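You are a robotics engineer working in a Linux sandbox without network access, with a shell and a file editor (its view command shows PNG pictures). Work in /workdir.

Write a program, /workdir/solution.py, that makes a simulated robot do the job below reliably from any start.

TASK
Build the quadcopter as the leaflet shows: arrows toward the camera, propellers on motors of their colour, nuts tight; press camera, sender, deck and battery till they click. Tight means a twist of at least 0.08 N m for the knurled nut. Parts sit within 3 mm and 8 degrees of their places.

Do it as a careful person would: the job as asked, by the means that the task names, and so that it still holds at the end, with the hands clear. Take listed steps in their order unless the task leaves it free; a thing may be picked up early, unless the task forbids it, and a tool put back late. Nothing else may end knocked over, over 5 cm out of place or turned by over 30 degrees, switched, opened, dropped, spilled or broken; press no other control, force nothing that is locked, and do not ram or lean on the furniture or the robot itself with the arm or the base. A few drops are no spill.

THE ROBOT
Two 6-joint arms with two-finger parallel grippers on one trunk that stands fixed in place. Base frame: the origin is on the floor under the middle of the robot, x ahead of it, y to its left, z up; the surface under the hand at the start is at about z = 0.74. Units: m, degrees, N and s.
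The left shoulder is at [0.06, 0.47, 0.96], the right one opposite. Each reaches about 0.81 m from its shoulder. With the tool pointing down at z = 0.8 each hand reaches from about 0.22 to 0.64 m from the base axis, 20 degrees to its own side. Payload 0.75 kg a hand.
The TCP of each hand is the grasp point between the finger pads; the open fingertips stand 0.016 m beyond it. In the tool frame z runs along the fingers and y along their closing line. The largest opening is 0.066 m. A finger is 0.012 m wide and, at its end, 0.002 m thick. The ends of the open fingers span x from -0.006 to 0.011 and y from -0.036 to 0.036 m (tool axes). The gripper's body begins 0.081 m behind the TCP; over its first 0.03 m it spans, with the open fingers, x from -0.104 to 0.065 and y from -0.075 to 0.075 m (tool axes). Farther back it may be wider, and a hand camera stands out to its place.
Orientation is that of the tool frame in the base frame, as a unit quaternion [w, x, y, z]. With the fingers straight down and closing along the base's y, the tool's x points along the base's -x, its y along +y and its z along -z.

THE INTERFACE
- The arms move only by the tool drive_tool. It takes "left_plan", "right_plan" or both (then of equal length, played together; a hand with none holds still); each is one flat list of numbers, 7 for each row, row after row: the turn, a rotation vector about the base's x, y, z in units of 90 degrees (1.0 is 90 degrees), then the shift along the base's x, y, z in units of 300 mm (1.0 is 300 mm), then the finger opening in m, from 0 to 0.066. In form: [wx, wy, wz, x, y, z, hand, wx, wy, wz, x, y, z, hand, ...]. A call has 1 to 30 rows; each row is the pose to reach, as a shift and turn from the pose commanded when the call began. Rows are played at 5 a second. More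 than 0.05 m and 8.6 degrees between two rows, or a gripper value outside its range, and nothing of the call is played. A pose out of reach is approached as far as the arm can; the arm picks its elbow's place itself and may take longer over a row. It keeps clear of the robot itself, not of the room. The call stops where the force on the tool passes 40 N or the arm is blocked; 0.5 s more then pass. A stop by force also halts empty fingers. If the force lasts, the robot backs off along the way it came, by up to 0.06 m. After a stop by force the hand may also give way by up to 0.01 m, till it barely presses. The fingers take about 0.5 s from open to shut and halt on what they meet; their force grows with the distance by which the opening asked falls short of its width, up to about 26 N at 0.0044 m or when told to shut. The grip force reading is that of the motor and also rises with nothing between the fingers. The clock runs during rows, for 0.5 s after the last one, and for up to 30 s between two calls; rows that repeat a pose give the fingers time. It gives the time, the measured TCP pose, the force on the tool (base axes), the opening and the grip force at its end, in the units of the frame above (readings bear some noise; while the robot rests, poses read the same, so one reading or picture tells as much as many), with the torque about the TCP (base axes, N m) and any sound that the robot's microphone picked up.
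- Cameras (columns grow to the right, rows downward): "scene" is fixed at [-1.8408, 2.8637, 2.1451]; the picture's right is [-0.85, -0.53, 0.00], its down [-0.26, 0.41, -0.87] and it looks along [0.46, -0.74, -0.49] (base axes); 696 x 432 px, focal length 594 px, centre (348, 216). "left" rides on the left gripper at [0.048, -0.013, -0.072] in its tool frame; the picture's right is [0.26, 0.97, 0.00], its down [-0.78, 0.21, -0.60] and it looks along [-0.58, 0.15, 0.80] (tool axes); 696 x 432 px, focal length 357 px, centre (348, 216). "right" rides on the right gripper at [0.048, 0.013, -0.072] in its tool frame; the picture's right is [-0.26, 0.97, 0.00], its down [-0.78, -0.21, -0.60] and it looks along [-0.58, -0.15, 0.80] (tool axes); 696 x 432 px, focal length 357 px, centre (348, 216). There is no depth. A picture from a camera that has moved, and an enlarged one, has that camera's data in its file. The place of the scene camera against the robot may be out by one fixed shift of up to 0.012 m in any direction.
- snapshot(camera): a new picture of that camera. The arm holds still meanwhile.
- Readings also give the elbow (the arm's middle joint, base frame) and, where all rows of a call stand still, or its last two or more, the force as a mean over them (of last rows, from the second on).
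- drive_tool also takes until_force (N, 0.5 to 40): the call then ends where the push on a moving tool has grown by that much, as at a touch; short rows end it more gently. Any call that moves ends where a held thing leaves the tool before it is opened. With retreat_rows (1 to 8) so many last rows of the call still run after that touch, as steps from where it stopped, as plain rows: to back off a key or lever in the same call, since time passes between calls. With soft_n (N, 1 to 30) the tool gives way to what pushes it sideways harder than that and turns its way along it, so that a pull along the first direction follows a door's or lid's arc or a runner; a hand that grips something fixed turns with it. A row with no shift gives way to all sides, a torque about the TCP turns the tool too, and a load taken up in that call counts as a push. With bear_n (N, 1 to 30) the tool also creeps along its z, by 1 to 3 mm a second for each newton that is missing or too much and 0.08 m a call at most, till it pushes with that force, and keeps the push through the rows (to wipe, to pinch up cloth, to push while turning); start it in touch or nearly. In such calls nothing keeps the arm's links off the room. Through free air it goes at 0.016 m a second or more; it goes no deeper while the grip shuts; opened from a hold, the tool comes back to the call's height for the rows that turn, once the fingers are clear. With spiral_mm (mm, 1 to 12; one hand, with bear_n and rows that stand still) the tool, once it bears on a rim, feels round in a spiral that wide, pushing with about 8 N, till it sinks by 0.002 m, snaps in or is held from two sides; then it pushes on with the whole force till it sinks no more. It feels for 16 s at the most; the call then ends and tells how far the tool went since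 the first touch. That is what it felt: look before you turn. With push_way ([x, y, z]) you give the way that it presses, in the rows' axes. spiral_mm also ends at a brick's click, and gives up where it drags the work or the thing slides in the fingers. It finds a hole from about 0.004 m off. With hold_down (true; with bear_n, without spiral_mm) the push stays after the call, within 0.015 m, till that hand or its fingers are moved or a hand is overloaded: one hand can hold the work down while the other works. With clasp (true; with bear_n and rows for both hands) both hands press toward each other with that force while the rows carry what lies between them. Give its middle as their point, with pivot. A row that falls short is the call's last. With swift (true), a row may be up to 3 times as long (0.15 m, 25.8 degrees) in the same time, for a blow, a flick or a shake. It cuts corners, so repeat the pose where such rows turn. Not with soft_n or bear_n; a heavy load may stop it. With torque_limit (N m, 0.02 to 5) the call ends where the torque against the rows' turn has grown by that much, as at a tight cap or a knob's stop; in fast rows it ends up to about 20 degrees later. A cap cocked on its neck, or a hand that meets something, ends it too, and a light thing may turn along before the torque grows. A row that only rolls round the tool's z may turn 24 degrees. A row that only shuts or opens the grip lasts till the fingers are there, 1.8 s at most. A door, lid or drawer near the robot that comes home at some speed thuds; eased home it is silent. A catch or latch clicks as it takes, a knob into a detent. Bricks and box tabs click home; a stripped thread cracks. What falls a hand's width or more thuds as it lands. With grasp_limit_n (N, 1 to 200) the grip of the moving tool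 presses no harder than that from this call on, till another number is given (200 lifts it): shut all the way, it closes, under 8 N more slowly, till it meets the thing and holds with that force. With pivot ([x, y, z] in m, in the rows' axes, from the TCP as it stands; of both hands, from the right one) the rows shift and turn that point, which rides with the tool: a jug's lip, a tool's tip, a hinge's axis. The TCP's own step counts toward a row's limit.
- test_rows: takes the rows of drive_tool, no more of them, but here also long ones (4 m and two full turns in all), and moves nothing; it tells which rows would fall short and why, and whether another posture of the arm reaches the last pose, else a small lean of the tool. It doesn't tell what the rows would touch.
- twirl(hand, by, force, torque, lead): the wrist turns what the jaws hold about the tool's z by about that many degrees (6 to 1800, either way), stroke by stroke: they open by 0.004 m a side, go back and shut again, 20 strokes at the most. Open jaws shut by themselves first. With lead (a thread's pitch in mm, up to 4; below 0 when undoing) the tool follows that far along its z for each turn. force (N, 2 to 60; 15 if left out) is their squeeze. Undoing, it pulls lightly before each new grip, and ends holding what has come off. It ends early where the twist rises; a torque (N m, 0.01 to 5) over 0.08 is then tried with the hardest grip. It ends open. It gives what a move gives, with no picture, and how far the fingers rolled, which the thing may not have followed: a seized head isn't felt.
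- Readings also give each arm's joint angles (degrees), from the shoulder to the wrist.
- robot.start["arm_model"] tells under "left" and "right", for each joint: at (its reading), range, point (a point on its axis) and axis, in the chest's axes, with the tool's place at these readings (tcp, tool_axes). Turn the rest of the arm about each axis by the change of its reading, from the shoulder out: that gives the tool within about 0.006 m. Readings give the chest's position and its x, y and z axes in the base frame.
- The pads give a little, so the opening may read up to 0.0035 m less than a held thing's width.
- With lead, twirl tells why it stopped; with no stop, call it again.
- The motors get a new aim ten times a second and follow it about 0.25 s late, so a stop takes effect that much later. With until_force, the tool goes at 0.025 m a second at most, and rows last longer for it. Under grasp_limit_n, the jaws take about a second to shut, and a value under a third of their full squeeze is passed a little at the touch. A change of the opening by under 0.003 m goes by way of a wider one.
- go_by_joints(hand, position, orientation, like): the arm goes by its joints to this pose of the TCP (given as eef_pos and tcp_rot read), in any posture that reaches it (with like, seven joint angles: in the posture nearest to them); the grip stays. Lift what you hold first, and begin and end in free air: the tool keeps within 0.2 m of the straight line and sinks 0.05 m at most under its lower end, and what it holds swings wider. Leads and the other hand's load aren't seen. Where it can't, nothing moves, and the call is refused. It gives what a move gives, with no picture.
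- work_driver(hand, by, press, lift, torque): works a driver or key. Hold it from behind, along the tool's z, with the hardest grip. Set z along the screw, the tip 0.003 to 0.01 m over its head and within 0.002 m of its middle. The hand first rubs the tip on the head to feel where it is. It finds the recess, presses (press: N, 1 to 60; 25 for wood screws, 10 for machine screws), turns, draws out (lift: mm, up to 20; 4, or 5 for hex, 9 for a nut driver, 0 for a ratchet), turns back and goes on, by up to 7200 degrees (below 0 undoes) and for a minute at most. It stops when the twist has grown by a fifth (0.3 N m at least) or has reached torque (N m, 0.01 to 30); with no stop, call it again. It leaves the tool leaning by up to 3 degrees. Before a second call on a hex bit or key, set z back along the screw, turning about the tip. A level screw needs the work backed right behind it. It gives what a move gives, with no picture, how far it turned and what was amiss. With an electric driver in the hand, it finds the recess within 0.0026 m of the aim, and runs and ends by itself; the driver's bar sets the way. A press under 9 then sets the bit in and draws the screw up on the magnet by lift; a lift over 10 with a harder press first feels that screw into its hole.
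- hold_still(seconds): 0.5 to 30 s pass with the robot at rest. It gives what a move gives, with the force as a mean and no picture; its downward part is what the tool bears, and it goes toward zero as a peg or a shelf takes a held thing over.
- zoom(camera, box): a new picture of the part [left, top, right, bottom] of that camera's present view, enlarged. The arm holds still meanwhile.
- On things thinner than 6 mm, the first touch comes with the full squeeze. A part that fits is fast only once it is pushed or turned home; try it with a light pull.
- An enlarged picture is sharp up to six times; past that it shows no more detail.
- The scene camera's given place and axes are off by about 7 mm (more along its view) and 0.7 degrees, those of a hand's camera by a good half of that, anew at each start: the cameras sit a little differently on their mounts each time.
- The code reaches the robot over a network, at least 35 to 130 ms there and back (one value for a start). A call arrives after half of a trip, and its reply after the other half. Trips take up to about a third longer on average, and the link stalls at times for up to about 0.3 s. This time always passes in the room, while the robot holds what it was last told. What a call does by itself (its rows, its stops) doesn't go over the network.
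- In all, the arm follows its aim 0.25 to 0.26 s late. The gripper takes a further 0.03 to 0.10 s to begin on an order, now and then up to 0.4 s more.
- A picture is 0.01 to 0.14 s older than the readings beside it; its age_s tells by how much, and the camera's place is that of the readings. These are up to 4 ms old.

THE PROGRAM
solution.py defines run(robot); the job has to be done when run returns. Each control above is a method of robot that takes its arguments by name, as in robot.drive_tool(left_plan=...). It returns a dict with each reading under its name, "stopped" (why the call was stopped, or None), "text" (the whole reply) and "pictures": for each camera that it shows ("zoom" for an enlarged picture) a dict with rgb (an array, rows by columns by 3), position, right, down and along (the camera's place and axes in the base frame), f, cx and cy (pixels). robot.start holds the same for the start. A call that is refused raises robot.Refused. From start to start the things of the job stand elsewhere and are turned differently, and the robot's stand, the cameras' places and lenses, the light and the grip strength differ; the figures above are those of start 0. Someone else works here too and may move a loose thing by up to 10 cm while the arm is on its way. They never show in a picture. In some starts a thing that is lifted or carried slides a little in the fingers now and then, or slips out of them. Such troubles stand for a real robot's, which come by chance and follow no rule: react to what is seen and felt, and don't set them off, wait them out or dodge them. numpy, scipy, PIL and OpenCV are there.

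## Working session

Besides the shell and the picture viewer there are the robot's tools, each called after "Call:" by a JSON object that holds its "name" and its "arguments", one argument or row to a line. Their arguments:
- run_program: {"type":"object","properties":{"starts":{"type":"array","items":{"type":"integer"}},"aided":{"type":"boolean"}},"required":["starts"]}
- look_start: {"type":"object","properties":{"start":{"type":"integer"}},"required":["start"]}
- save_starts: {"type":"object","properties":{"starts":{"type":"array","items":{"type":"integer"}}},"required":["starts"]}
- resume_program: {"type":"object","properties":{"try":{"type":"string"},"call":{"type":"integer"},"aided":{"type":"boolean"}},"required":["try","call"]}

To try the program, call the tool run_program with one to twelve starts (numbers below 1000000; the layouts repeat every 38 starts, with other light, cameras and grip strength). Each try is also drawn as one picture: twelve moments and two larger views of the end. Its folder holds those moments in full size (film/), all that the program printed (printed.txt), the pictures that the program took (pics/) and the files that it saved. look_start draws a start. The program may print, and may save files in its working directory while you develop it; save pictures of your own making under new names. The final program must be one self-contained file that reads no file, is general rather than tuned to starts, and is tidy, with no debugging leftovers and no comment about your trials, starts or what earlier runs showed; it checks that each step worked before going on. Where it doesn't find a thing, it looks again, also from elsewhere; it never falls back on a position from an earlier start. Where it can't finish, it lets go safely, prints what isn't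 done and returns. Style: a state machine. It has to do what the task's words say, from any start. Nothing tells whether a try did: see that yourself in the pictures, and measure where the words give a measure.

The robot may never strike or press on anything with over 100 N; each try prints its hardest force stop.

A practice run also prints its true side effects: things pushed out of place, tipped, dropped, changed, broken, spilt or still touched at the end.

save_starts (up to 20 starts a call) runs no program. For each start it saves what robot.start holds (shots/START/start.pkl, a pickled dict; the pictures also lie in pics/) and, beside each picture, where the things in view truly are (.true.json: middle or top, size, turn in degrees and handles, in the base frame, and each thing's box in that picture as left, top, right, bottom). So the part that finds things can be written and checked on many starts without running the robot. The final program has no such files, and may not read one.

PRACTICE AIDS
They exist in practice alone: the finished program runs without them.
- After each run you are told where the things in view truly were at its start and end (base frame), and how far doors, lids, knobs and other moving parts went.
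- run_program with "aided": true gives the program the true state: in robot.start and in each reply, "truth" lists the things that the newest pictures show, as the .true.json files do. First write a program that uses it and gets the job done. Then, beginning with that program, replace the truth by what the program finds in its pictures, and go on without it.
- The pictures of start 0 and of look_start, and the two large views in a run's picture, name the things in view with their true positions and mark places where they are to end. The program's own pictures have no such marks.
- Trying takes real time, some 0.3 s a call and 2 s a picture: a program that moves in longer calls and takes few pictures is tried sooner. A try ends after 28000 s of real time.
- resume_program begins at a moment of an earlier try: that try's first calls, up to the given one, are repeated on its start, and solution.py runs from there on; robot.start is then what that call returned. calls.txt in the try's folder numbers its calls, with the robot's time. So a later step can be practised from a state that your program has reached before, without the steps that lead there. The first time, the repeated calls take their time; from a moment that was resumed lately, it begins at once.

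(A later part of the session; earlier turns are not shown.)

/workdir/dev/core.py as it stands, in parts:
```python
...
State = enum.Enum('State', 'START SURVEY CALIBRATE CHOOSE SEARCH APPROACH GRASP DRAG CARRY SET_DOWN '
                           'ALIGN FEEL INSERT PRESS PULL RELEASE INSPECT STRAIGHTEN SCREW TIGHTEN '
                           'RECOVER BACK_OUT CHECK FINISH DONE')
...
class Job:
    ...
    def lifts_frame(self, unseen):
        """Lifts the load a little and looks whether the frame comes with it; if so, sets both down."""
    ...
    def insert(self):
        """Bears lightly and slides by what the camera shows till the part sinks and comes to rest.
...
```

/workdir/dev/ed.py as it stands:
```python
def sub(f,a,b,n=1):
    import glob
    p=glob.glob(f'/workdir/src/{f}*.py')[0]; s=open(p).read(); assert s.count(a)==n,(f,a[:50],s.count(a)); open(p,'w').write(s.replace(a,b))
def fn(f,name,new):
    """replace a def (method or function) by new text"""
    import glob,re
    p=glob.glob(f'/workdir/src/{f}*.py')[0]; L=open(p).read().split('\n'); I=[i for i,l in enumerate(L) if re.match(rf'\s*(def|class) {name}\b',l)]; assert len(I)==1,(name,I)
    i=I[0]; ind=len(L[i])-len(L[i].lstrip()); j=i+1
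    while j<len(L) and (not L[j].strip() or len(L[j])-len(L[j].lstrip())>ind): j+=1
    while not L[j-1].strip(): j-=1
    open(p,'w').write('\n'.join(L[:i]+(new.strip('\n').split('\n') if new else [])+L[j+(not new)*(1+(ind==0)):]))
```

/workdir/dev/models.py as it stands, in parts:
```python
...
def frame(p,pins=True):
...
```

```bash
cd /workdir/dev; cat > /tmp/e3.py <<'EOF'
import sys; sys.path.insert(0,'/workdir/dev')
from ed import *
fn('k_job','back_out','''
    def back_out(self):
        """Draws back a part that went in only some way, unless it sticks and lifts the frame."""
        self.moves += 1
        if not self.lifts_frame(unseen=False):
            return State.RECOVER
        self.hand.tries += 1
        return State.INSERT if self.hand.tries < 4 else State.RELEASE
''')
EOF
python /tmp/e3.py; cat build.py; cat ../src/a_geom.py ../src/b_solids.py
```

```text
import glob,sys,os
src='\n\n'.join(open(f).read() for f in sorted(glob.glob('/workdir/src/*.py')))
open('/workdir/dev/core.py','w').write(src)
if len(sys.argv)>1:
    extra='' if sys.argv[1]=='final' else ''.join('\n\n'+(open(a).read() if a.endswith('.py') else a) for a in sys.argv[1:])
    open('/workdir/solution.py','w').write(src+extra)
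"""Builds the quadcopter of the leaflet with two soft arms and their hand cameras.

Lengths are in mm and poses are 4 x 4 matrices in the base frame. Every part has its origin in
the middle of its underside, z up and its front toward -y.
"""
import contextlib
import enum
import functools
import itertools
from collections import namedtuple

import cv2
import numpy as np
from scipy.spatial import ConvexHull, cKDTree
from scipy.spatial.transform import Rotation

cv2.setNumThreads(1)

# ---------------------------------------------------------------------------- geometry

TABLE = 740.0
UP = np.array([0.0, 0.0, 1.0])


def unit(v):
    v = np.asarray(v, float)
    return v / (np.linalg.norm(v, axis=-1, keepdims=True) + 1e-12)


def norm(v):
    return float(np.linalg.norm(v))


def turn(vector):
    """The rotation matrix of a rotation vector in degrees."""
    return cv2.Rodrigues(np.radians(np.asarray(vector, float)))[0]


def turn_vector(R):
    return np.degrees(Rotation.from_matrix(R).as_rotvec())


def rx(angle):
    return turn([angle, 0, 0])


def ry(angle):
    return turn([0, angle, 0])


def rz(angle):
    return turn([0, 0, angle])


def pose(p=(0, 0, 0), R=None):
    T = np.eye(4)
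    T[:3, 3] = p
    if R is not None:
        T[:3, :3] = R
    return T


def inv(T):
    return pose(-T[:3, :3].T @ T[:3, 3], T[:3, :3].T)


def apply(T, points):
    return np.asarray(points, float) @ T[:3, :3].T + T[:3, 3]


def apply_all(poses, points):
    return points @ poses[:, :3, :3].transpose(0, 2, 1) + poses[:, None, :3, 3]


def raised(T, height):
    return T + pose(height * UP) - np.eye(4)


def shifted(T, shift):
    return pose(T[:3, 3] + shift, T[:3, :3])


def nudged(T, step):
    """T turned about its own origin by step[:3] and shifted by step[3:], in base axes."""
    return pose(T[:3, 3] + step[3:], turn(step[:3]) @ T[:3, :3])


def difference(A, B):
    """The step that nudges B into A."""
    return np.r_[turn_vector(A[:3, :3] @ B[:3, :3].T), A[:3, 3] - B[:3, 3]]


def yaw_of(T):
    return float(np.degrees(np.arctan2(T[1, 0] - T[0, 1], T[0, 0] + T[1, 1])))


def tilt_of(T):
    return float(np.degrees(np.arccos(np.clip(T[2, 2], -1, 1))))


def on_table(T):
    return pose([T[0, 3], T[1, 3], TABLE], rz(yaw_of(T)))


def wrapped(angle):
    return (angle + 180.0) % 360.0 - 180.0


def swing(a, b):
    """The least rotation that takes direction a to direction b."""
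    a, b = unit(a), unit(b)
    axis = np.cross(a, b)
    return turn(unit(axis) * np.degrees(np.arctan2(norm(axis), a @ b)))


def spread(tilt, yaw, side, height):
    """The covariance of a pose, from standard deviations in base axes."""
    return np.diag(np.square([tilt, tilt, yaw, side, side, height], dtype=float))


# ---------------------------------------------------------------------------- kinematics

HANDS = ('left', 'right')
SIDE = {'left': 1.0, 'right': -1.0}
SHOULDER = {'left': np.array([60.0, 470.0, 960.0]), 'right': np.array([60.0, -470.0, 960.0])}
JOINT_SIGN = {'left': np.array([-1.0, 1, 1, -1, 1, -1]), 'right': np.ones(6)}
JOINT_LOW = np.array([-169.0, -98, 20, -80, 20, -169])
JOINT_HIGH = np.array([169.0, 68.3, 172, 80, 120, 169])
JOINT_AXES = np.eye(3)[[2, 1, 1, 2, 1, 2]]
LINKS = np.array([[0, 0, 0], [59.5, 0, 300], [0, 0, 200], [0, 0, 100], [0, 0, 104.7], [0, 0, 95]])


def link_poses(hand, q):
    """The pose of each link at its joint, and last that of the tool."""
    p, R, poses = SHOULDER[hand], np.eye(3), []
    for axis, angle, link in zip(JOINT_AXES, q, LINKS):
        R = R @ turn(axis * angle)
        poses.append(pose(p, R))
        p = p + R @ link
    return poses + [pose(p, R)]


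def forward(hand, q):
    return link_poses(hand, q)[-1]


def inverse(hand, T):
    """Elbow-up joint angles for one tool pose or a stack of them; NaN where out of reach."""
    R = T[..., :3, :3]
    w = T[..., :3, 3] - 199.7 * R[..., 2] - SHOULDER[hand]
    upper, fore, crank = np.hypot(59.5, 300), 300.0, np.arctan2(59.5, 300)
    out = np.hypot(w[..., 0], w[..., 1])
    cosine = (out ** 2 + w[..., 2] ** 2 - upper ** 2 - fore ** 2) / (2 * upper * fore)
    bend = np.arccos(np.where(np.abs(cosine) <= 1, cosine, np.nan))
    q1 = np.arctan2(w[..., 1], w[..., 0])
    q2 = (np.arctan2(out, w[..., 2]) - crank
          - np.arctan2(fore * np.sin(bend), upper + fore * np.cos(bend)))
    q3 = bend + crank
    c1, s1, c, s = np.cos(q1), np.sin(q1), np.cos(q2 + q3), np.sin(q2 + q3)
    forearm = np.stack([np.stack([c1 * c, s1 * c, -s], -1), np.stack([-s1, c1, 0 * s], -1),
                        np.stack([c1 * s, s1 * s, c], -1)], -2)
    M = forearm @ R
    q4 = np.arctan2(M[..., 1, 2], M[..., 0, 2])
    q5 = np.arccos(np.clip(M[..., 2, 2], -1, 1))
    q6 = np.arctan2(M[..., 2, 1], -M[..., 2, 0])
    return np.degrees(np.stack([q1, q2, q3, q4, q5, q6], -1))


def nominal_mount(hand):
    """The camera's pose in the tool frame."""
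    return pose([48.3, -12.9 * SIDE[hand], -73.0], rz(165 * SIDE[hand]) @ ry(36.7) @ rz(-90))


def jacobian(hand, q, point):
    """The turn of the tool and the shift of a point that rides with it, per degree of each joint."""
    links = np.array(link_poses(hand, q)[:6])
    axes = np.einsum('nij,nj->ni', links[:, :3, :3], JOINT_AXES)
    return np.c_[axes, np.radians(np.cross(axes, point - links[:, :3, 3]))].T


def slack(hand, q):
    """How far each joint sags under gravity, and how far friction keeps it behind its aim."""
    links = np.array(link_poses(hand, q))
    joints = links[:, :3, 3]
    middles = np.r_[(joints[:5] + joints[1:6]) / 2, joints[5:6]]
    weights = 9.81e-3 * np.array([0, 0.8, 0.35, 0.4, 0.15, 0.8])
    load = np.array([links[i, :3, :3] @ JOINT_AXES[i]
                     @ np.cross(UP, weights[i:] @ (middles[i:] - joints[i])) for i in range(6)])
    return (load * [0, 0.141, 0.107, 0.7, 0.3, 0],
            np.array([0.1, 0.33 + 0.064 * load[1], 0.44, 0.17, 0.22, 0.22]))
# ---------------------------------------------------------------------------- solids

(ANY, HOLE, METAL, STEEL, DARK, GREY, WHITE, RED, ORANGE, YELLOW, GREEN, BLUE, PURPLE,
 ANODISED, WOOD) = range(15)


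class Hull:
    """A convex solid. Its edges are sampled as (point, tangent, two face normals)."""

    def __init__(self, corners, material, traced=True):
        self.corners = np.asarray(corners, float)
        self.material, self.traced = material, traced
        hull = ConvexHull(self.corners)
        _, first, face = np.unique(hull.equations.round(5) + 0.0, axis=0, return_index=True,
                                   return_inverse=True)
        self.normals, self.offsets = hull.equations[first, :3], -hull.equations[first, 3]
        edges = {}
        for i, (triangle, others) in enumerate(zip(hull.simplices, hull.neighbors)):
            for k, j in enumerate(others):
                if hull.equations[i, :3] @ hull.equations[j, :3] < 0.9999:
                    edges[tuple(sorted(np.delete(triangle, k)))] = face[i], face[j]
        rows = []
        for (a, b), (f, g) in sorted(edges.items()):
            a, b = self.corners[a], self.corners[b]
            count = int(norm(b - a) / 1.0 + 0.37)
            rows += [[a + (b - a) * (k + 0.5) / count, unit(b - a), self.normals[f],
                      self.normals[g]] for k in range(count)]
        self.samples = np.array(rows).reshape(-1, 4, 3)

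    def edges(self, eye):
        return self.samples

    def hit(self, eye, rays):
        """Depth and surface normal where each ray enters."""
        slope = rays @ self.normals.T
        depth = (self.offsets - self.normals @ eye) / np.where(slope == 0, 1e-12, slope)
        entry = np.where(slope < 0, depth, -np.inf)
        near, far = entry.max(1), np.where(slope >= 0, depth, np.inf).min(1)
        return np.where((near < far) & (far > 0), near, np.inf), self.normals[entry.argmax(1)]

    def distance(self, points):
        return (points @ self.normals.T - self.offsets).max(1)


class Round:
    """A cylinder along the z axis of its pose."""

    def __init__(self, T, radius, height, material, traced=True):
        self.T, self.back, self.radius, self.height = T, inv(T), radius, height
        self.material, self.traced = material, traced
        angle = np.linspace(0, 2 * np.pi, max(20, int(6.3 * radius + 0.37)), endpoint=False)
        out = np.c_[np.cos(angle), np.sin(angle), 0 * angle] @ T[:3, :3].T
        axis = np.broadcast_to(T[:3, 2], out.shape)
        self.samples = np.concatenate([
            np.stack([T[:3, 3] + radius * out + z * axis, np.cross(axis, out), out, way * axis], 1)
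            for z, way in ((height, 1), (0, -1))])
        self.corners = self.samples[:, 0]

    def edges(self, eye):
        x, y, _ = apply(self.back, eye)
        half = np.arccos(min(1.0, self.radius / (np.hypot(x, y) + 1e-9)))
        count = int(self.height + 0.37)
        rows = [self.samples]
        for angle in np.arctan2(y, x) + np.array([-half, half]):
            foot = apply(self.T, [self.radius * np.cos(angle), self.radius * np.sin(angle), 0])
            P = foot + np.outer((np.arange(count) + 0.5) * self.height / max(count, 1),
                                self.T[:3, 2])
            rows.append(np.stack([P, P * 0 + self.T[:3, 2], unit(eye - P), unit(P - eye)], 1))
        return np.concatenate(rows)

    def hit(self, eye, rays):
        e, d = apply(self.back, eye), rays @ self.T[:3, :3] + 1e-12
        a, b = d[:, 0] ** 2 + d[:, 1] ** 2, d[:, :2] @ e[:2]
        square = b * b - a * (e[:2] @ e[:2] - self.radius ** 2)
        root = np.sqrt(np.maximum(square, 0))
        lids = np.sort([-e[2] / d[:, 2], (self.height - e[2]) / d[:, 2]], axis=0)
        near, far = np.maximum((-b - root) / a, lids[0]), np.minimum((-b + root) / a, lids[1])
        normal = np.where((near > lids[0])[:, None],
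                          (e + near[:, None] * d) * [1, 1, 0] / self.radius,
                          -np.sign(d[:, 2:]) * UP)
        return (np.where((square > 0) & (near < far) & (far > 0), near, np.inf),
                normal @ self.T[:3, :3].T)

    def distance(self, points):
        p = apply(self.back, points)
        return np.maximum(np.hypot(p[:, 0], p[:, 1]) - self.radius,
                          np.maximum(-p[:, 2], p[:, 2] - self.height))


def prism(outline, low, high, material, traced=True, T=np.eye(4)):
    return Hull(apply(T, [[x, y, z] for z in (low, high) for x, y in outline]), material, traced)


def box(x, y, half_x, half_y, low, high, material, traced=True, T=np.eye(4)):
    outline = [(x + i * half_x, y + j * half_y) for i, j in ((-1, -1), (1, -1), (1, 1), (-1, 1))]
    return prism(outline, low, high, material, traced, T)


def rod(x, y, radius, low, high, material, traced=True, T=np.eye(4)):
    return Round(T @ pose([x, y, low]), radius, high - low, material, traced)


def hole(x, y, radius, z):
    return rod(x, y, radius, z - 0.02, z + 0.02, HOLE)


def arrow(tip, neck, tail, head, stem, z):
    return [prism([(0, tip), (head, neck), (-head, neck)], z - 0.5, z + 0.02, WHITE),
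            box(0, (neck + tail) / 2, stem, (tail - neck) / 2, z - 0.5, z + 0.02, WHITE)]


class Shape:
    """A rigid set of solids."""

    def __init__(self, solids):
        self.solids = solids
        self.corners = np.concatenate([s.corners for s in solids])
        self.middle = (self.corners.min(0) + self.corners.max(0)) / 2
        self.radius = np.linalg.norm(self.corners - self.middle, axis=1).max()
        self.middles = np.array([(s.corners.min(0) + s.corners.max(0)) / 2 for s in solids])
        self.radii = np.array([np.linalg.norm(s.corners - m, axis=1).max() + 0.1
                               for s, m in zip(solids, self.middles)])

    def points(self):
        """Points along the edges, some millimetres apart."""
        points = np.concatenate([self.corners] + [s.samples[:, 0] for s in self.solids])
        points = points[np.argsort(points[:, 2], kind='stable')]
        return points[np.unique(points // 7, axis=0, return_index=True)[1]]

    def distance(self, points):
        return np.min([solid.distance(points) for solid in self.solids], axis=0)

    def edges(self, eye):
        """All edge samples, and the solid that each belongs to."""
        parts = [(s.edges(eye), i) for i, s in enumerate(self.solids) if s.traced]
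        return (np.concatenate([e for e, _ in parts]),
                np.concatenate([np.full(len(e), i) for e, i in parts]))

    def cast(self, T, eye, rays):
        """Depth, solid, material and normal of the first hit of each ray, with the shape at T."""
        eye, rays = apply(inv(T), eye), rays @ T[:3, :3]
        depth, solid = np.full(len(rays), np.inf), np.full(len(rays), -1)
        normal = np.zeros((len(rays), 3))
        toward = self.middles - eye
        near = (toward ** 2).sum(1) - (unit(rays) @ toward.T) ** 2 < self.radii ** 2
        for i in np.flatnonzero(near.any(0)):
            which = np.flatnonzero(near[:, i])
            d, n = self.solids[i].hit(eye, rays[which])
            nearer = d < depth[which]
            which = which[nearer]
            depth[which], solid[which], normal[which] = d[nearer], i, n[nearer]
        return depth, solid, np.array([s.material for s in self.solids] + [ANY])[solid], normal
```

```bash
cd /workdir; cat src/d_vision.py src/f_find.py src/g_calib.py
```

```text
# ---------------------------------------------------------------------------- pictures

WOOD_COLOUR = np.array([196.0, 150.0, 101.0])


def ramp(value, zero, one):
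    return np.clip((value - zero) / (one - zero), 0, 1)


def colour_table():
    """How well each of 64 ** 3 white-balanced colours suits each material."""
    level = (np.arange(64, dtype=np.float32) * 4 + 2) / 255
    rgb = np.stack(np.meshgrid(level, level, level, indexing='ij'), -1).reshape(1, -1, 3)
    hue, sat, val = cv2.cvtColor(rgb, cv2.COLOR_RGB2HSV)[0].T

    def tint(low, high, soft, pale):
        off = np.abs(wrapped(hue - (low + high) / 2)) - (high - low) / 2
        return ramp(off, soft, 0) * ramp(sat, pale - 0.12, pale) * ramp(sat * val, 0.03, 0.08)

    plain = np.maximum(ramp(sat, 0.4, 0.25), ramp(val, 0.35, 0.2))
    glaring = ramp(val, 0.88, 0.94) * ramp(sat, 0.5, 0.56)
    orange = np.maximum(tint(9, 23, 5, 0.52), glaring * tint(9, 32, 3, 0.5))
    return np.array([*np.ones((3, len(hue))), np.maximum(plain, tint(15, 45, 10, 0.25)),
                     plain * ramp(val, 0.95, 0.6), plain, plain * ramp(val, 0.2, 0.4),
                     tint(-14, 6, 6, 0.4), orange, tint(44, 62, 6, 0.45),
                     tint(85, 150, 15, 0.3), tint(205, 238, 10, 0.38), tint(258, 335, 14, 0.3),
                     np.maximum(tint(258, 335, 14, 0.14), tint(330, 364, 6, 0.35) * ramp(val, 0.62, 0.5)),
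                     tint(26, 39, 5, 0.33)], np.float32)


SUITS = colour_table()


def suits(material, rgb):
    """How well colours suit a material, from 0 to 1."""
    level = rgb.astype(np.int32) >> 2
    return SUITS[material, level[..., 0] << 12 | level[..., 1] << 6 | level[..., 2]]


def white_balance(pictures):
    """Channel gains that give the table's wood its usual hue."""
    rgb = np.concatenate([p[::4, ::4].reshape(-1, 3) for p in pictures]).astype(np.float32)
    hue, sat, val = cv2.cvtColor(rgb[None] / 255, cv2.COLOR_RGB2HSV)[0].T
    wood = (hue > 20) & (hue < 44) & (sat > 0.3) & (val > 0.35) & (val < 0.97)
    if wood.sum() < 200:
        return np.ones(3)
    gain = np.median(WOOD_COLOUR / rgb[wood].clip(1) * rgb[wood, 1:2], axis=0)
    return gain / gain[1]


class View:
    """A hand camera's picture with that camera's pose (x right, y down, z along the view)."""

    def __init__(self, picture, gain, mount, tool, fingers=None):
        self.lens = {key: picture[key] for key in ('f', 'cx', 'cy')}
        self.f, self.centre = picture['f'], np.array([picture['cx'], picture['cy']]) - 0.5
        self.rgb = cv2.convertScaleAbs(
            cv2.GaussianBlur(picture['rgb'] * np.float32(gain), (0, 0), 0.7))
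        self.size = np.array(self.rgb.shape[1::-1])
        self.mount, self.fingers = mount, fingers
        self.move(tool)

    def move(self, tool):
        self.tool, self.T = tool, tool @ self.mount
        self.eye = self.T[:3, 3]

    def project(self, points):
        local = (np.asarray(points, float) - self.eye) @ self.T[:3, :3]
        depth = np.maximum(local[..., 2], 1e-3)
        return self.centre + self.f * local[..., :2] / depth[..., None], depth

    def rays(self, pixels):
        flat = (np.asarray(pixels, float) - self.centre) / self.f
        return flat @ self.T[:3, :2].T + self.T[:3, 2]

    def on_plane(self, pixels, z):
        rays = self.rays(pixels)
        return self.eye + rays * (z - self.eye[2]) / np.minimum(rays[..., 2:], -1e-3)

    def inside(self, pixels, margin=4):
        return ((pixels > margin) & (pixels < self.size - 1 - margin)).all(-1)

    def clear(self, points):
        """Which points are in the picture and not behind the fingers."""
        pixels, depth = self.project(points)
        free = self.inside(pixels)
        if self.fingers:
            free[free] = self.fingers.cast(self.tool, self.eye, self.rays(pixels[free]))[0] > depth[free]
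        return free

    def at(self, pixels):
        """The colours of the nearest pixels."""
        whole = np.clip(np.rint(pixels), 0, self.size - 1).astype(np.int32)
        return self.rgb.reshape(-1, 3)[whole[..., 1] * self.size[0] + whole[..., 0]]


# ---------------------------------------------------------------------------- fitting shapes

def edge_worth(inner, outer, step, inner_colour, outer_colour):
    """How much a colour step looks like the edge between an inner and an outer material."""
    size = np.sqrt((step ** 2).sum(-1))
    worth = size ** 2 / (size ** 2 + 22.0 ** 2)
    worth = worth * (0.03 + suits(inner, inner_colour)) * (0.1 + 0.9 * suits(outer, outer_colour))
    worth *= 1 - 0.85 * ((inner >= RED) & (outer == ANY)) * suits(inner, outer_colour)
    brighter = ((inner == DARK) & (outer == ANY) | (outer == WHITE) & (inner != WHITE)
                | (inner == DARK) & (outer == GREY))
    darker = (inner == WHITE) & (outer != WHITE) & (outer != ANY)
    rise = step.sum(-1)
    return worth * np.where(brighter & (rise < 0) | darker & (rise > 0), 0.25, 1)


class Outline:
    """The edges of a shape that a view should show, with the materials on their two sides."""

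    def __init__(self, shape, T, view, others=(), most=900):
        self.view = view
        eye = apply(inv(T), view.eye)
        samples, solid = shape.edges(eye)
        facing = np.einsum('nkj,nj->nk', samples[:, 2:], eye - samples[:, 0]).max(1) > 0
        pixels, depth = view.project(apply(T, samples[:, 0]))
        index = np.flatnonzero(facing & view.inside(pixels))
        if len(index):
            share = min(view.f / np.median(depth[index]) / 1.5, 1.6 * most / len(index))
            index = index[(np.arange(len(index)) * share) % 1 < share]
        samples, solid, pixels, depth = samples[index], solid[index], pixels[index], depth[index]
        self.points, self.tangents = samples[:, 0], samples[:, 1]
        normal = self.place(T)[1]
        rays = view.rays(np.concatenate([pixels - 0.6 * normal, pixels + 0.6 * normal]))
        hit, which, material, face = shape.cast(T, view.eye, rays)
        for other, place in others:
            d, _, m, _ = other.cast(place, view.eye, rays)
            nearer = d < hit - 0.05
            hit[nearer], which[nearer], material[nearer] = d[nearer], -2, m[nearer]
        hit, which, material = hit.reshape(2, -1), which.reshape(2, -1), material.reshape(2, -1)
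        face = face.reshape(2, -1, 3)
        slack = 0.3 + 3.0 * depth / view.f
        own = (which == solid) & (np.abs(hit - depth) < 5 + slack)
        hidden = ((which != solid) & (hit < depth - slack)).any(0)
        flush = (material[0] == material[1]) & ((face[0] * face[1]).sum(1) > 0.9)
        keep = own.any(0) & ~hidden & ~flush & view.clear(apply(T, self.points))
        keep &= (material != DARK).any(0)
        self.index, self.solid, self.points = index[keep], solid[keep], self.points[keep]
        self.tangents = np.where(own[0, :, None], self.tangents, -self.tangents)[keep]
        self.inner, self.outer = np.where(own[0], material, material[::-1])[:, keep]
        lit = np.where(own[0], face @ T[2, :3], face[::-1] @ T[2, :3])[:, keep].clip(0)
        faint = (self.inner == self.outer) | (self.inner == METAL) | (self.inner == WHITE)
        contrast = np.where(self.inner == self.outer, np.abs(lit[0] - lit[1]), lit[0])
        self.weight = np.where(faint, 0.35 + 0.65 * contrast, 1.0)

    def place(self, T):
        """Pixels, outward normals and depths of the samples with the shape at T."""
        pixels, depth = self.view.project(apply(T, self.points))
        along = unit(self.view.project(apply(T, self.points + 0.05 * self.tangents))[0] - pixels)
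        return pixels, along[:, ::-1] * [1, -1], depth

    def scores(self, T, shifts, gap=2.0, most=160):
        """The mean edge worth for each shift of the outline in the picture."""
        some = slice(None, None, len(self.points) // most + 1)
        pixels, normal, _ = self.place(T)
        a = self.view.at((pixels - gap * normal)[some, None] + shifts)
        b = self.view.at((pixels + gap * normal)[some, None] + shifts)
        worth = edge_worth(self.inner[some, None], self.outer[some, None], np.float32(b) - a, a, b)
        return self.weight[some] @ worth / (self.weight[some].sum() + 3)

    def measure(self, T, reach):
        """Finds the candidate edges across each sample."""
        self.pixels, self.normal, _ = self.place(T)
        steps = np.arange(-reach - 2, reach + 3)
        line = self.pixels[:, None] + steps[:, None] * self.normal[:, None]
        along = (self.normal[:, ::-1] * [1, -1])[:, None]
        rgb = sum(np.float32(cv2.remap(self.view.rgb, np.float32(line + k * along), None,
                                       cv2.INTER_CUBIC, borderMode=cv2.BORDER_REPLICATE))
                  for k in (-1, 0, 1)) / 3
        colour = self.view.at(line)
        step = rgb[:, 2:] - rgb[:, :-2]
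        size = np.linalg.norm(step, axis=2)
        before, here, after = size[:, :-2], size[:, 1:-1], size[:, 2:]
        peak = (here >= before) & (here > after)
        self.offsets = steps[2:-2] + peak * 0.5 * (after - before) / np.maximum(
            2 * here - before - after, 1e-6)
        self.worth = peak * edge_worth(self.inner[:, None], self.outer[:, None], step[:, 1:-1],
                                       colour[:, :-4], colour[:, 4:])
        self.worth *= np.sqrt(here / (cv2.dilate(here, np.ones((1, 7))) + 1e-6))

    def residuals(self, T, width):
        """Distance to the likeliest edge, its weight and the Jacobian, for each sample."""
        world = apply(T, self.points)
        pixels, depth = self.view.project(world)
        miss = self.offsets - ((pixels - self.pixels) * self.normal).sum(1, keepdims=True)
        likely = self.worth * np.exp(-0.5 * (miss / width) ** 2)
        rows, best = np.arange(len(miss)), likely.argmax(1)
        slant = -((pixels - self.view.centre) * self.normal).sum(1) / self.view.f
        pull = np.c_[self.normal, slant] @ self.view.T[:3, :3].T * (self.view.f / depth)[:, None]
        jacobian = np.c_[np.radians(np.cross(world - T[:3, 3], pull)), pull]
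        return miss[rows, best], likely[rows, best] * self.weight, jacobian


class Fit:
    """A fitted pose, its covariance, the share of the expected edges found, and their number."""

    def __init__(self, T, cov, quality=0.0, support=0.0):
        self.T, self.cov, self.quality, self.support = T, cov, quality, support
        self.merit = 0.0


def refine(shape, T, views, prior, cov, others=(), rounds=((6, 3.0, 1.5), (3, 1.2, 0.8))):
    """Slides a shape (or one for each view) from T onto the edges, under a Gaussian prior."""
    stiffness = np.linalg.inv(cov)
    shapes = shape if isinstance(shape, list) else [shape] * len(views)
    result = Fit(T, cov)
    for reach, wide, narrow in rounds:
        outlines = [Outline(s, T, view, others) for s, view in zip(shapes, views)]
        outlines = [o for o in outlines if len(o.points) > 5]
        if not outlines:
            return Fit(T, cov)
        for outline in outlines:
            outline.measure(T, reach)
        for width in np.geomspace(wide, narrow, 6):
            miss, weight, J = map(np.concatenate, zip(*[o.residuals(T, width) for o in outlines]))
            trust = weight / width ** 2
            H = J.T @ (J * trust[:, None]) + stiffness
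            T = nudged(T, np.linalg.solve(H, J.T @ (trust * miss)
                                          + stiffness @ difference(prior, T)))
        expected = sum(o.weight.sum() for o in outlines)
        result = Fit(T, np.linalg.inv(H), weight.sum() / (expected + 3), weight.sum())
    return result


def sweep(shape, guesses, view, cov, reach, others=()):
    """Shifts each guessed pose over the picture by up to reach mm; the best come first."""
    found = []
    for T in guesses:
        outline = Outline(shape, T, view, others, most=250)
        if len(outline.points) < 8:
            continue
        middle = apply(T, outline.points.mean(0))
        pixel, depth = view.project(middle)
        span = reach * view.f / depth
        pitch = max(2.0, span / 12)
        line = np.arange(-np.ceil(span / pitch), np.ceil(span / pitch) + 1) * pitch
        shifts = np.stack(np.meshgrid(line, line), -1).reshape(-1, 2)
        shifts = shifts[np.linalg.norm(shifts, axis=1) <= span + pitch]
        score = outline.scores(T, shifts, gap=0.5 + 0.75 * pitch)
        score *= 1 - 0.1 * (shifts ** 2).sum(1) / (span + pitch) ** 2
        J = (view.project(middle + np.eye(3))[0] - pixel).T
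        move = cov[3:, 3:] @ J.T @ np.linalg.solve(J @ cov[3:, 3:] @ J.T, shifts[score.argmax()])
        found.append((score.max(), shifted(T, move), T))
    return sorted(found, key=lambda item: -item[0])


def locate(shape, guesses, views, cov, reach, others=()):
    """The best fit of a shape near any of the guessed poses."""
    best = Fit(guesses[0], cov)
    for rank, (_, T, guess) in enumerate(sweep(shape, guesses, views[0], cov, reach, others)[:4]):
        if rank < 2 or best.quality < 0.45:
            best = max(best, refine(shape, T, views, guess, cov, others), key=lambda fit: fit.quality)
    if best.quality < 0.45:
        wider = refine(shape, best.T, views, guesses[0], cov, others, ((16, 8, 3), (6, 3, 1.5), (3, 1.2, 0.8)))
        best = wider if wider.quality > best.quality + 0.05 else best
    return best
# ---------------------------------------------------------------------------- finding things

TOP_ONLY = {WHITE: 0.9, YELLOW: 0.5}  # how far a colour shows on a part's top face alone


class Blob:
    """A patch of one colour, measured as if it lay flat at height z."""

    def __init__(self, outline, z):
        middle, sides, _ = cv2.minAreaRect(np.float32(outline[:, :2]))
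        self.middle = np.r_[middle, z]
        self.length, self.width = max(sides), min(sides)


def morph(image, operation, size):
    return cv2.morphologyEx(image, operation, np.ones((size, size), np.uint8))


def outlines(mask):
    contours = cv2.findContours(np.uint8(mask), cv2.RETR_EXTERNAL, cv2.CHAIN_APPROX_SIMPLE)[0]
    return [contour[:, 0] for contour in contours]


def ring(inner, outer):
    radius = np.hypot(*np.mgrid[-int(outer):int(outer) + 1, -int(outer):int(outer) + 1])
    return np.uint8((radius >= inner) & (radius <= outer))


def ring_mean(image, inner, outer):
    return cv2.filter2D(np.float32(image), -1, ring(inner, outer) / ring(inner, outer).sum())


def spots(view, material, z):
    """Marks without a colour: a hole in an even grey ring, or a white block by a black lens."""
    half = int(1.4 * (view.eye[2] - z))
    corner = view.eye[:2] - half
    lens = np.array([[view.f, 0, view.centre[0]], [0, view.f, view.centre[1]], [0, 0, 1]])
    plane = lens @ view.T[:3, :3].T @ np.array([[1, 0, -half], [0, 1, -half], [0, 0, z - view.eye[2]]])
    rgb = cv2.warpPerspective(view.rgb, plane, (2 * half,) * 2,
                              flags=cv2.INTER_LINEAR | cv2.WARP_INVERSE_MAP)
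    pale = cv2.min(rgb[..., 0], cv2.min(rgb[..., 1], rgb[..., 2]))
    if material == HOLE:
        low, high = cv2.erode(pale, ring(5, 6)), cv2.dilate(pale, ring(5, 6))
        mask = (pale < np.float32(0.8) * low) & (low > np.float32(0.8) * high) & (low > 45)
        mask &= ring_mean(morph(pale, cv2.MORPH_GRADIENT, 3) > 10, 7.8, 8.8) > 0.55
        mask &= ring_mean(suits(GREY, rgb), 4, 7) > 0.5
    else:
        low = cv2.erode(pale, ring(0, 5))
        mask = (low > np.float32(1.06) * cv2.dilate(low, ring(16, 18))) & (suits(WHITE, rgb) > 0.5)
        mask &= cv2.erode(cv2.blur(rgb[..., 0], (5, 5)), ring(12, 16)) < np.float32(0.42) * low
    return [Blob(outline + corner, z) for outline in outlines(morph(np.uint8(mask), cv2.MORPH_DILATE, 3))]


def blobs(view, material, z, close=5):
    if material in (HOLE, WHITE):
        found = spots(view, material, z)
    else:
        mask = morph(np.uint8(suits(material, view.rgb) > 0.5), cv2.MORPH_OPEN, 2)
        found = [Blob(view.on_plane(outline, z), z)
                 for outline in outlines(morph(mask, cv2.MORPH_CLOSE, close))
                 if cv2.contourArea(outline) > 12]
    return [b for b in found if 180 < b.middle[0] < 850 and abs(b.middle[1]) < 750]


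def marks(kind, views, known):
    """The points where the sight lines to a kind's colour patches meet, likeliest first."""
    taken = np.reshape([apply(thing.T, middle) for thing in known for solid, middle
                        in zip(thing.shape.solids, thing.shape.middles) if solid.material == kind.colour], (-1, 3))
    z = TABLE + 8 + kind.mark[2]
    lines = [(i, view.eye, b.middle) for i, view in enumerate(views)
             for b in blobs(view, kind.colour, z) if kind.sizes[0] < b.length < kind.sizes[1]
             and unit(view.eye - b.middle)[2] > 0.55
             and (np.linalg.norm(np.cross(taken - view.eye, unit(b.middle - view.eye)), axis=1) > 5).all()]
    if not lines:
        return
    source, eyes, middles = map(np.array, zip(*lines))
    levels = TABLE + np.arange(2.0, 70, 2)
    points = eyes + (middles - eyes) * ((levels[:, None] - eyes[:, 2]) / (z - eyes[:, 2]))[..., None]
    radius = 2.5 + 0.1 * kind.sizes[1]
    votes = np.outer(0.2 - np.abs(levels - z) / 500, np.ones(len(lines)))
    for level, vote in zip(points, votes):
        a, b = cKDTree(level).query_pairs(radius, output_type='ndarray').T
        worth = (1 - np.linalg.norm(level[a] - level[b], axis=1) / radius) * (source[a] != source[b])
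        np.add.at(vote, np.r_[a, b], np.r_[worth, worth])
    while votes.any():
        level, line = np.unravel_index(votes.argmax(), votes.shape)
        members = np.linalg.norm(points[level] - points[level, line], axis=1) < radius
        votes[:, members] = 0
        yield np.median(points[level, members], axis=0)


def best_views(views, point, radius, count):
    """The views that show the surroundings of a point best. Straight from above, things glare."""
    around = point + radius * np.array([(0, 0, 0), *[(0.6 * i, 0.6 * j, 0) for i, j in CORNERS]])
    worth = [view.clear(around).mean() ** 2 * (1 - 2 * abs(unit(view.eye - point)[2] - 0.9))
             for view in views]
    return [views[i] for i in np.argsort(worth)[::-1][:count] if worth[i] > 0.1]


def agreement(shape, poses, views):
    """For each of some poses that fill the same room, the share of pixels of the right colour."""
    total, count = np.ones(len(poses)), 1
    for view in views:
        pixels = view.project(apply(poses[0], shape.corners))[0]
        grid = np.stack(np.meshgrid(*np.linspace(pixels.min(0), pixels.max(0), 50).T), -1)
        grid = grid[view.clear(view.on_plane(grid, poses[0][2, 3]))]
        materials = np.array([shape.cast(T, view.eye, view.rays(grid))[2] for T in poses])
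        telling = (materials > METAL).all(0)
        total += suits(materials[:, telling], view.at(grid[telling])).sum(1)
        count += telling.sum()
    return total / count


def lettering(T, views):
    """How much the face that would be the battery's top looks printed on; below 0 if it is plain."""
    points, score = apply(T, [[(x, y, BATTERY.height) for x in range(-10, 11)] for y in range(-24, 25)]), 0.0
    for view in views:
        clear, shades = view.clear(points), view.at(view.project(points)[0])[..., 0]
        if clear.mean() > 0.6 and unit(view.eye - points[24, 10]) @ T[:3, 2] > 0.3:
            score += morph(shades, cv2.MORPH_BLACKHAT, 11)[clear].mean() / (shades[clear].mean() + 1) - 0.045
    return score


def true_twin(kind, T, views):
    """The one among the poses with the same outline whose colours or lettering suit the views."""
    poses = [T] + [T @ pose(kind.shape.middle, R) @ pose(-kind.shape.middle) for R in kind.twins]
    scores = [lettering(T, views) for T in poses] if kind is BATTERY else agreement(kind.shape, poses, views)
    return poses[(scores + 0.005 * np.eye(len(poses))[0]).argmax()]


def knurled(T, views):
    """Whether knurls show where a nut that stood like this would have its smooth top."""
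    top = apply(T, NUT.shape.middle) + [rz(angle) @ [5.3, 0, 6] for angle in range(0, 360, 20)]
    shades = np.float32([view.at(view.project(top)[0])[:, 2] for view in views])
    roughness = np.median(np.abs(np.diff(shades, 2)), axis=1) / (shades.mean(1) + 20)
    return abs(T[2, 2]) > 0.9 and np.median(roughness) > 0.11


def true_side(T, views):
    """The pose of a nut that seems to stand. Upside down, it shows the edges of its collar too."""
    if knurled(T, views):
        lying = [pose(apply(T, NUT.shape.middle) + 2.3 * UP - R @ NUT.shape.middle, R)
                 for R in NUT.turns(rx(90), 12)]
        return locate(NUT.shape, lying, views, spread(0.5, 10, 4, 0.5), 6).T
    poses = sorted([T, T @ pose(NUT.height * UP, rx(180))], key=tilt_of)
    upright, flipped = (refine(NUT.shape, T, views, T, spread(0.5, 5, 3, 0.7)).support for T in poses)
    return poses[int(flipped > 1.15 * upright)]


def true_turn(shape, T, view, others):
    """The pose of a propeller that may have been turned on its shaft; T if the view doesn't tell."""
    for angles in ([0], range(-90, 90, 6)) if view.clear([T[:3, 3]])[0] else ([0],):
        fit = locate(shape, [T @ pose(R=rz(angle)) for angle in angles], [view], spread(0.5, 4, 1, 0.5), 2, others)
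        if fit.quality > 0.5 and fit.support > 70:
            return fit.T
    return T


def fit_part(kind, point, marked, views):
    """The best fit of a part, lying or leaning in any way, whose mark or middle is at this point."""
    def starts(turns, count):
        below = TOP_ONLY.get(kind.colour, 0) * np.ptp(kind.shape.solids[0].corners @ turns[0][2]) / 2
        guesses = [pose(point - (R @ kind.mark + below * UP if marked else R @ kind.shape.middle), R)
                   for R in turns]
        return sweep(kind.shape, guesses, views[0], cov, 6)[:count] if views else []

    def merit(fit):
        if kind.twins and fit.quality > 0.1:
            fit.T = true_twin(kind, fit.T, views)
        if kind is NUT and fit.quality > 0.1 and knurled(fit.T, views[:4]):
            fit.quality *= 0.65
        fit.merit = (fit.quality * fit.support ** 0.2 * (1.15 if tilt_of(fit.T) < 9 else 1)
                     * agreement(kind.shape, [fit.T], views[:4])[0] ** 2)
        return fit.merit

    views, cov = best_views(views, point, kind.shape.radius, 8), spread(kind.lean, 10, 4, 4)
    fits = [refine(kind.shape, T, views[:4], guess, cov, rounds=((9, 5, 2), (4, 2, 1.2)))
            for rest in kind.rests if kind is not NUT or rest[2, 2] > -0.5
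            for _, T, guess in starts(kind.turns(rest, 12), 4 if rest[2, 2] > 0.5 else 2)]
    best = max(fits or [Fit(pose(point), cov)], key=merit)
    if best.quality < 0.1:
        return best
    leaning = [best.T]
    if best.quality < 0.3:
        leaning += [T for _, T, _ in starts([R @ turn(35 * axis) for R in kind.turns(np.eye(3), 12)
                                             for axis in np.r_[np.eye(2, 3), -np.eye(2, 3)]], 2)]
    for T in leaning:
        for _ in range(2):
            fit = refine(kind.shape, T, views[:4], T, spread(20, 10, 5, 5),
                         rounds=((16, 8, 3), (7, 3, 1.5), (4, 2, 1.2)))
            T = fit.T
        if kind.slant(T) > 9 and fit.quality > max(best.quality + 0.08, kind.quality + 0.12):
            best = max(best, fit, key=merit)
    return best


def fit_points(view, T, points, pixels, cov):
    """The pose near T that puts points of a shape on their pixels, and its misfit."""
    prior, stiffness = T, np.linalg.inv(cov)
    for _ in range(4):
        here = view.project(apply(T, points))[0].ravel()
        J = np.array([view.project(apply(nudged(T, 0.01 * step), points))[0].ravel() - here
                      for step in np.eye(6)]).T / 0.01 / 1.5
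        miss, back = (np.ravel(pixels) - here) / 1.5, difference(prior, T)
        T = nudged(T, np.linalg.solve(J.T @ J + stiffness, J.T @ miss + stiffness @ back))
    return T, miss @ miss + back @ stiffness @ back


def find_frame(view, cov):
    """The bare frame's fit and kind, from its motors. Its front is where the orange cradle is."""
    motors = [(b.middle, colour) for colour in (BLUE, GREEN)
              for b in blobs(view, colour, TABLE + MOTOR_TOP - 1)
              if 20 < b.width < 45 and b.length < 1.45 * b.width]
    cradles = [b.middle for b in blobs(view, ORANGE, TABLE + 15, 9) if 12 < b.length < 45]
    points = np.array([(x, y, MOTOR_TOP - 1) for x, y in MOTORS] + [(0, -64, 15)])
    guesses = {}
    for (a, _), (b, _) in itertools.combinations(motors, 2):
        for i, j in itertools.permutations(range(4), 2):
            if abs(norm(b - a) / norm(points[j] - points[i]) - 1) > 0.2:
                continue
            R = swing(points[j] - points[i], b - a)
            T = pose((a + b - R @ (points[i] + points[j])) / 2, R)
            places = apply(T, points)
            match = tuple((k, n) for k in range(4) for n, (p, _) in enumerate(motors)
                          if norm(p - places[k]) < 28)
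            swapped = {motors[n][1] != MOTOR_COLOURS[k] for k, n in match}
            if len(swapped) == 1 and any(norm(cradle - places[4]) < 25 for cradle in cradles):
                pixels = view.project([motors[n][0] for _, n in match])[0]
                T, misfit = fit_points(view, T, points[[k for k, _ in match]], pixels, cov)
                guesses[match] = misfit - 30 * len(match), T, FRAMES[swapped.pop()]
    best = Fit(np.eye(4), cov), None
    for _, T, kind in sorted(guesses.values(), key=lambda guess: guess[0])[:2]:
        fit = refine(kind.shape, T, [view], T, cov, rounds=((10, 6, 3), (6, 3, 1.5), (3, 1.2, 0.8)))
        if fit.quality > best[0].quality:
            best = fit, kind
    return best


def find_mount(hand, views):
    """The camera's true pose in the tool frame. In the mean of many views only the open fingers stay dark."""
    fingers = Shape(finger_solids(OPEN, 0, 40, True) + finger_solids(OPEN, -0.01))
    light = sum(view.rgb.mean(2, keepdims=True) for view in views)
    outline = 255 * ramp(ramp(light, *np.percentile(light, [10, 60])), 0.3, 0.7)
    view = View(dict(views[0].lens, rgb=outline), np.ones(3), nominal_mount(hand), pose())
    cov = spread(0.3, 0.3, 5, 5)
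    guesses = sweep(fingers, [pose(view.T[:3, 2] * depth) for depth in range(-16, 17, 4)], view, cov, 18)
    fits = [refine(fingers, T, [view], pose(), cov, rounds=((14, 7, 3), (6, 3, 1.5), (3, 1.2, 0.8)))
            for _, T, _ in guesses]
    return inv(max(fits, key=lambda fit: fit.quality).T) @ view.T
# ---------------------------------------------------------------------------- calibration

class Calibration:
    """Finds the joints' zero offsets that make all sightings of the frame agree."""

    STIFFNESS = np.r_[np.tile([1.0, 1, 1, 2.5, 2.5, 2.5], 2) ** -2, np.full(3, 1e-6)]

    def __init__(self, arms):
        self.arms, self.sightings, self.place, self.trusts = arms, [], None, []

    def add(self, view, fit):
        if self.place is None:
            self.place = on_table(fit.T)
        weight = np.linalg.cholesky(np.linalg.inv(4 * fit.cov + spread(0.15, 0.15, 0.35, 0.35))).T
        self.sightings.append((view.arm, view.q, inv(view.tool) @ fit.T, weight))
        for tolerance in (1e3, 1e3, 30, 10, 5, 5):
            self.improve(tolerance)

    def improve(self, tolerance):
        """One robust least-squares step on the offsets and the frame's place."""
        H, self.trusts = np.diag(self.STIFFNESS), []
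        pull = -self.STIFFNESS * np.r_[self.arms[0].offsets, self.arms[1].offsets, 0, 0, 0]
        for arm, q, seen, weight in self.sightings:
            T, first = forward(arm.hand, q + arm.offsets) @ seen, 6 * self.arms.index(arm)
            J = np.zeros((6, 15))
            J[:, first:first + 6] = jacobian(arm.hand, q + arm.offsets, T[:3, 3])
            J[2:5, 12:] = -np.eye(3)
            J, miss = weight @ J, weight @ difference(self.place, T)
            self.trusts.append(1 / (1 + miss @ miss / tolerance ** 2))
            H, pull = H + self.trusts[-1] * J.T @ J, pull + self.trusts[-1] * J.T @ miss
        step = np.linalg.solve(H, pull)
        for arm, change in zip(self.arms, step[:12].reshape(2, 6)):
            arm.offsets = arm.offsets + change
        self.place = nudged(self.place, np.r_[0, 0, step[12:], 0])
```

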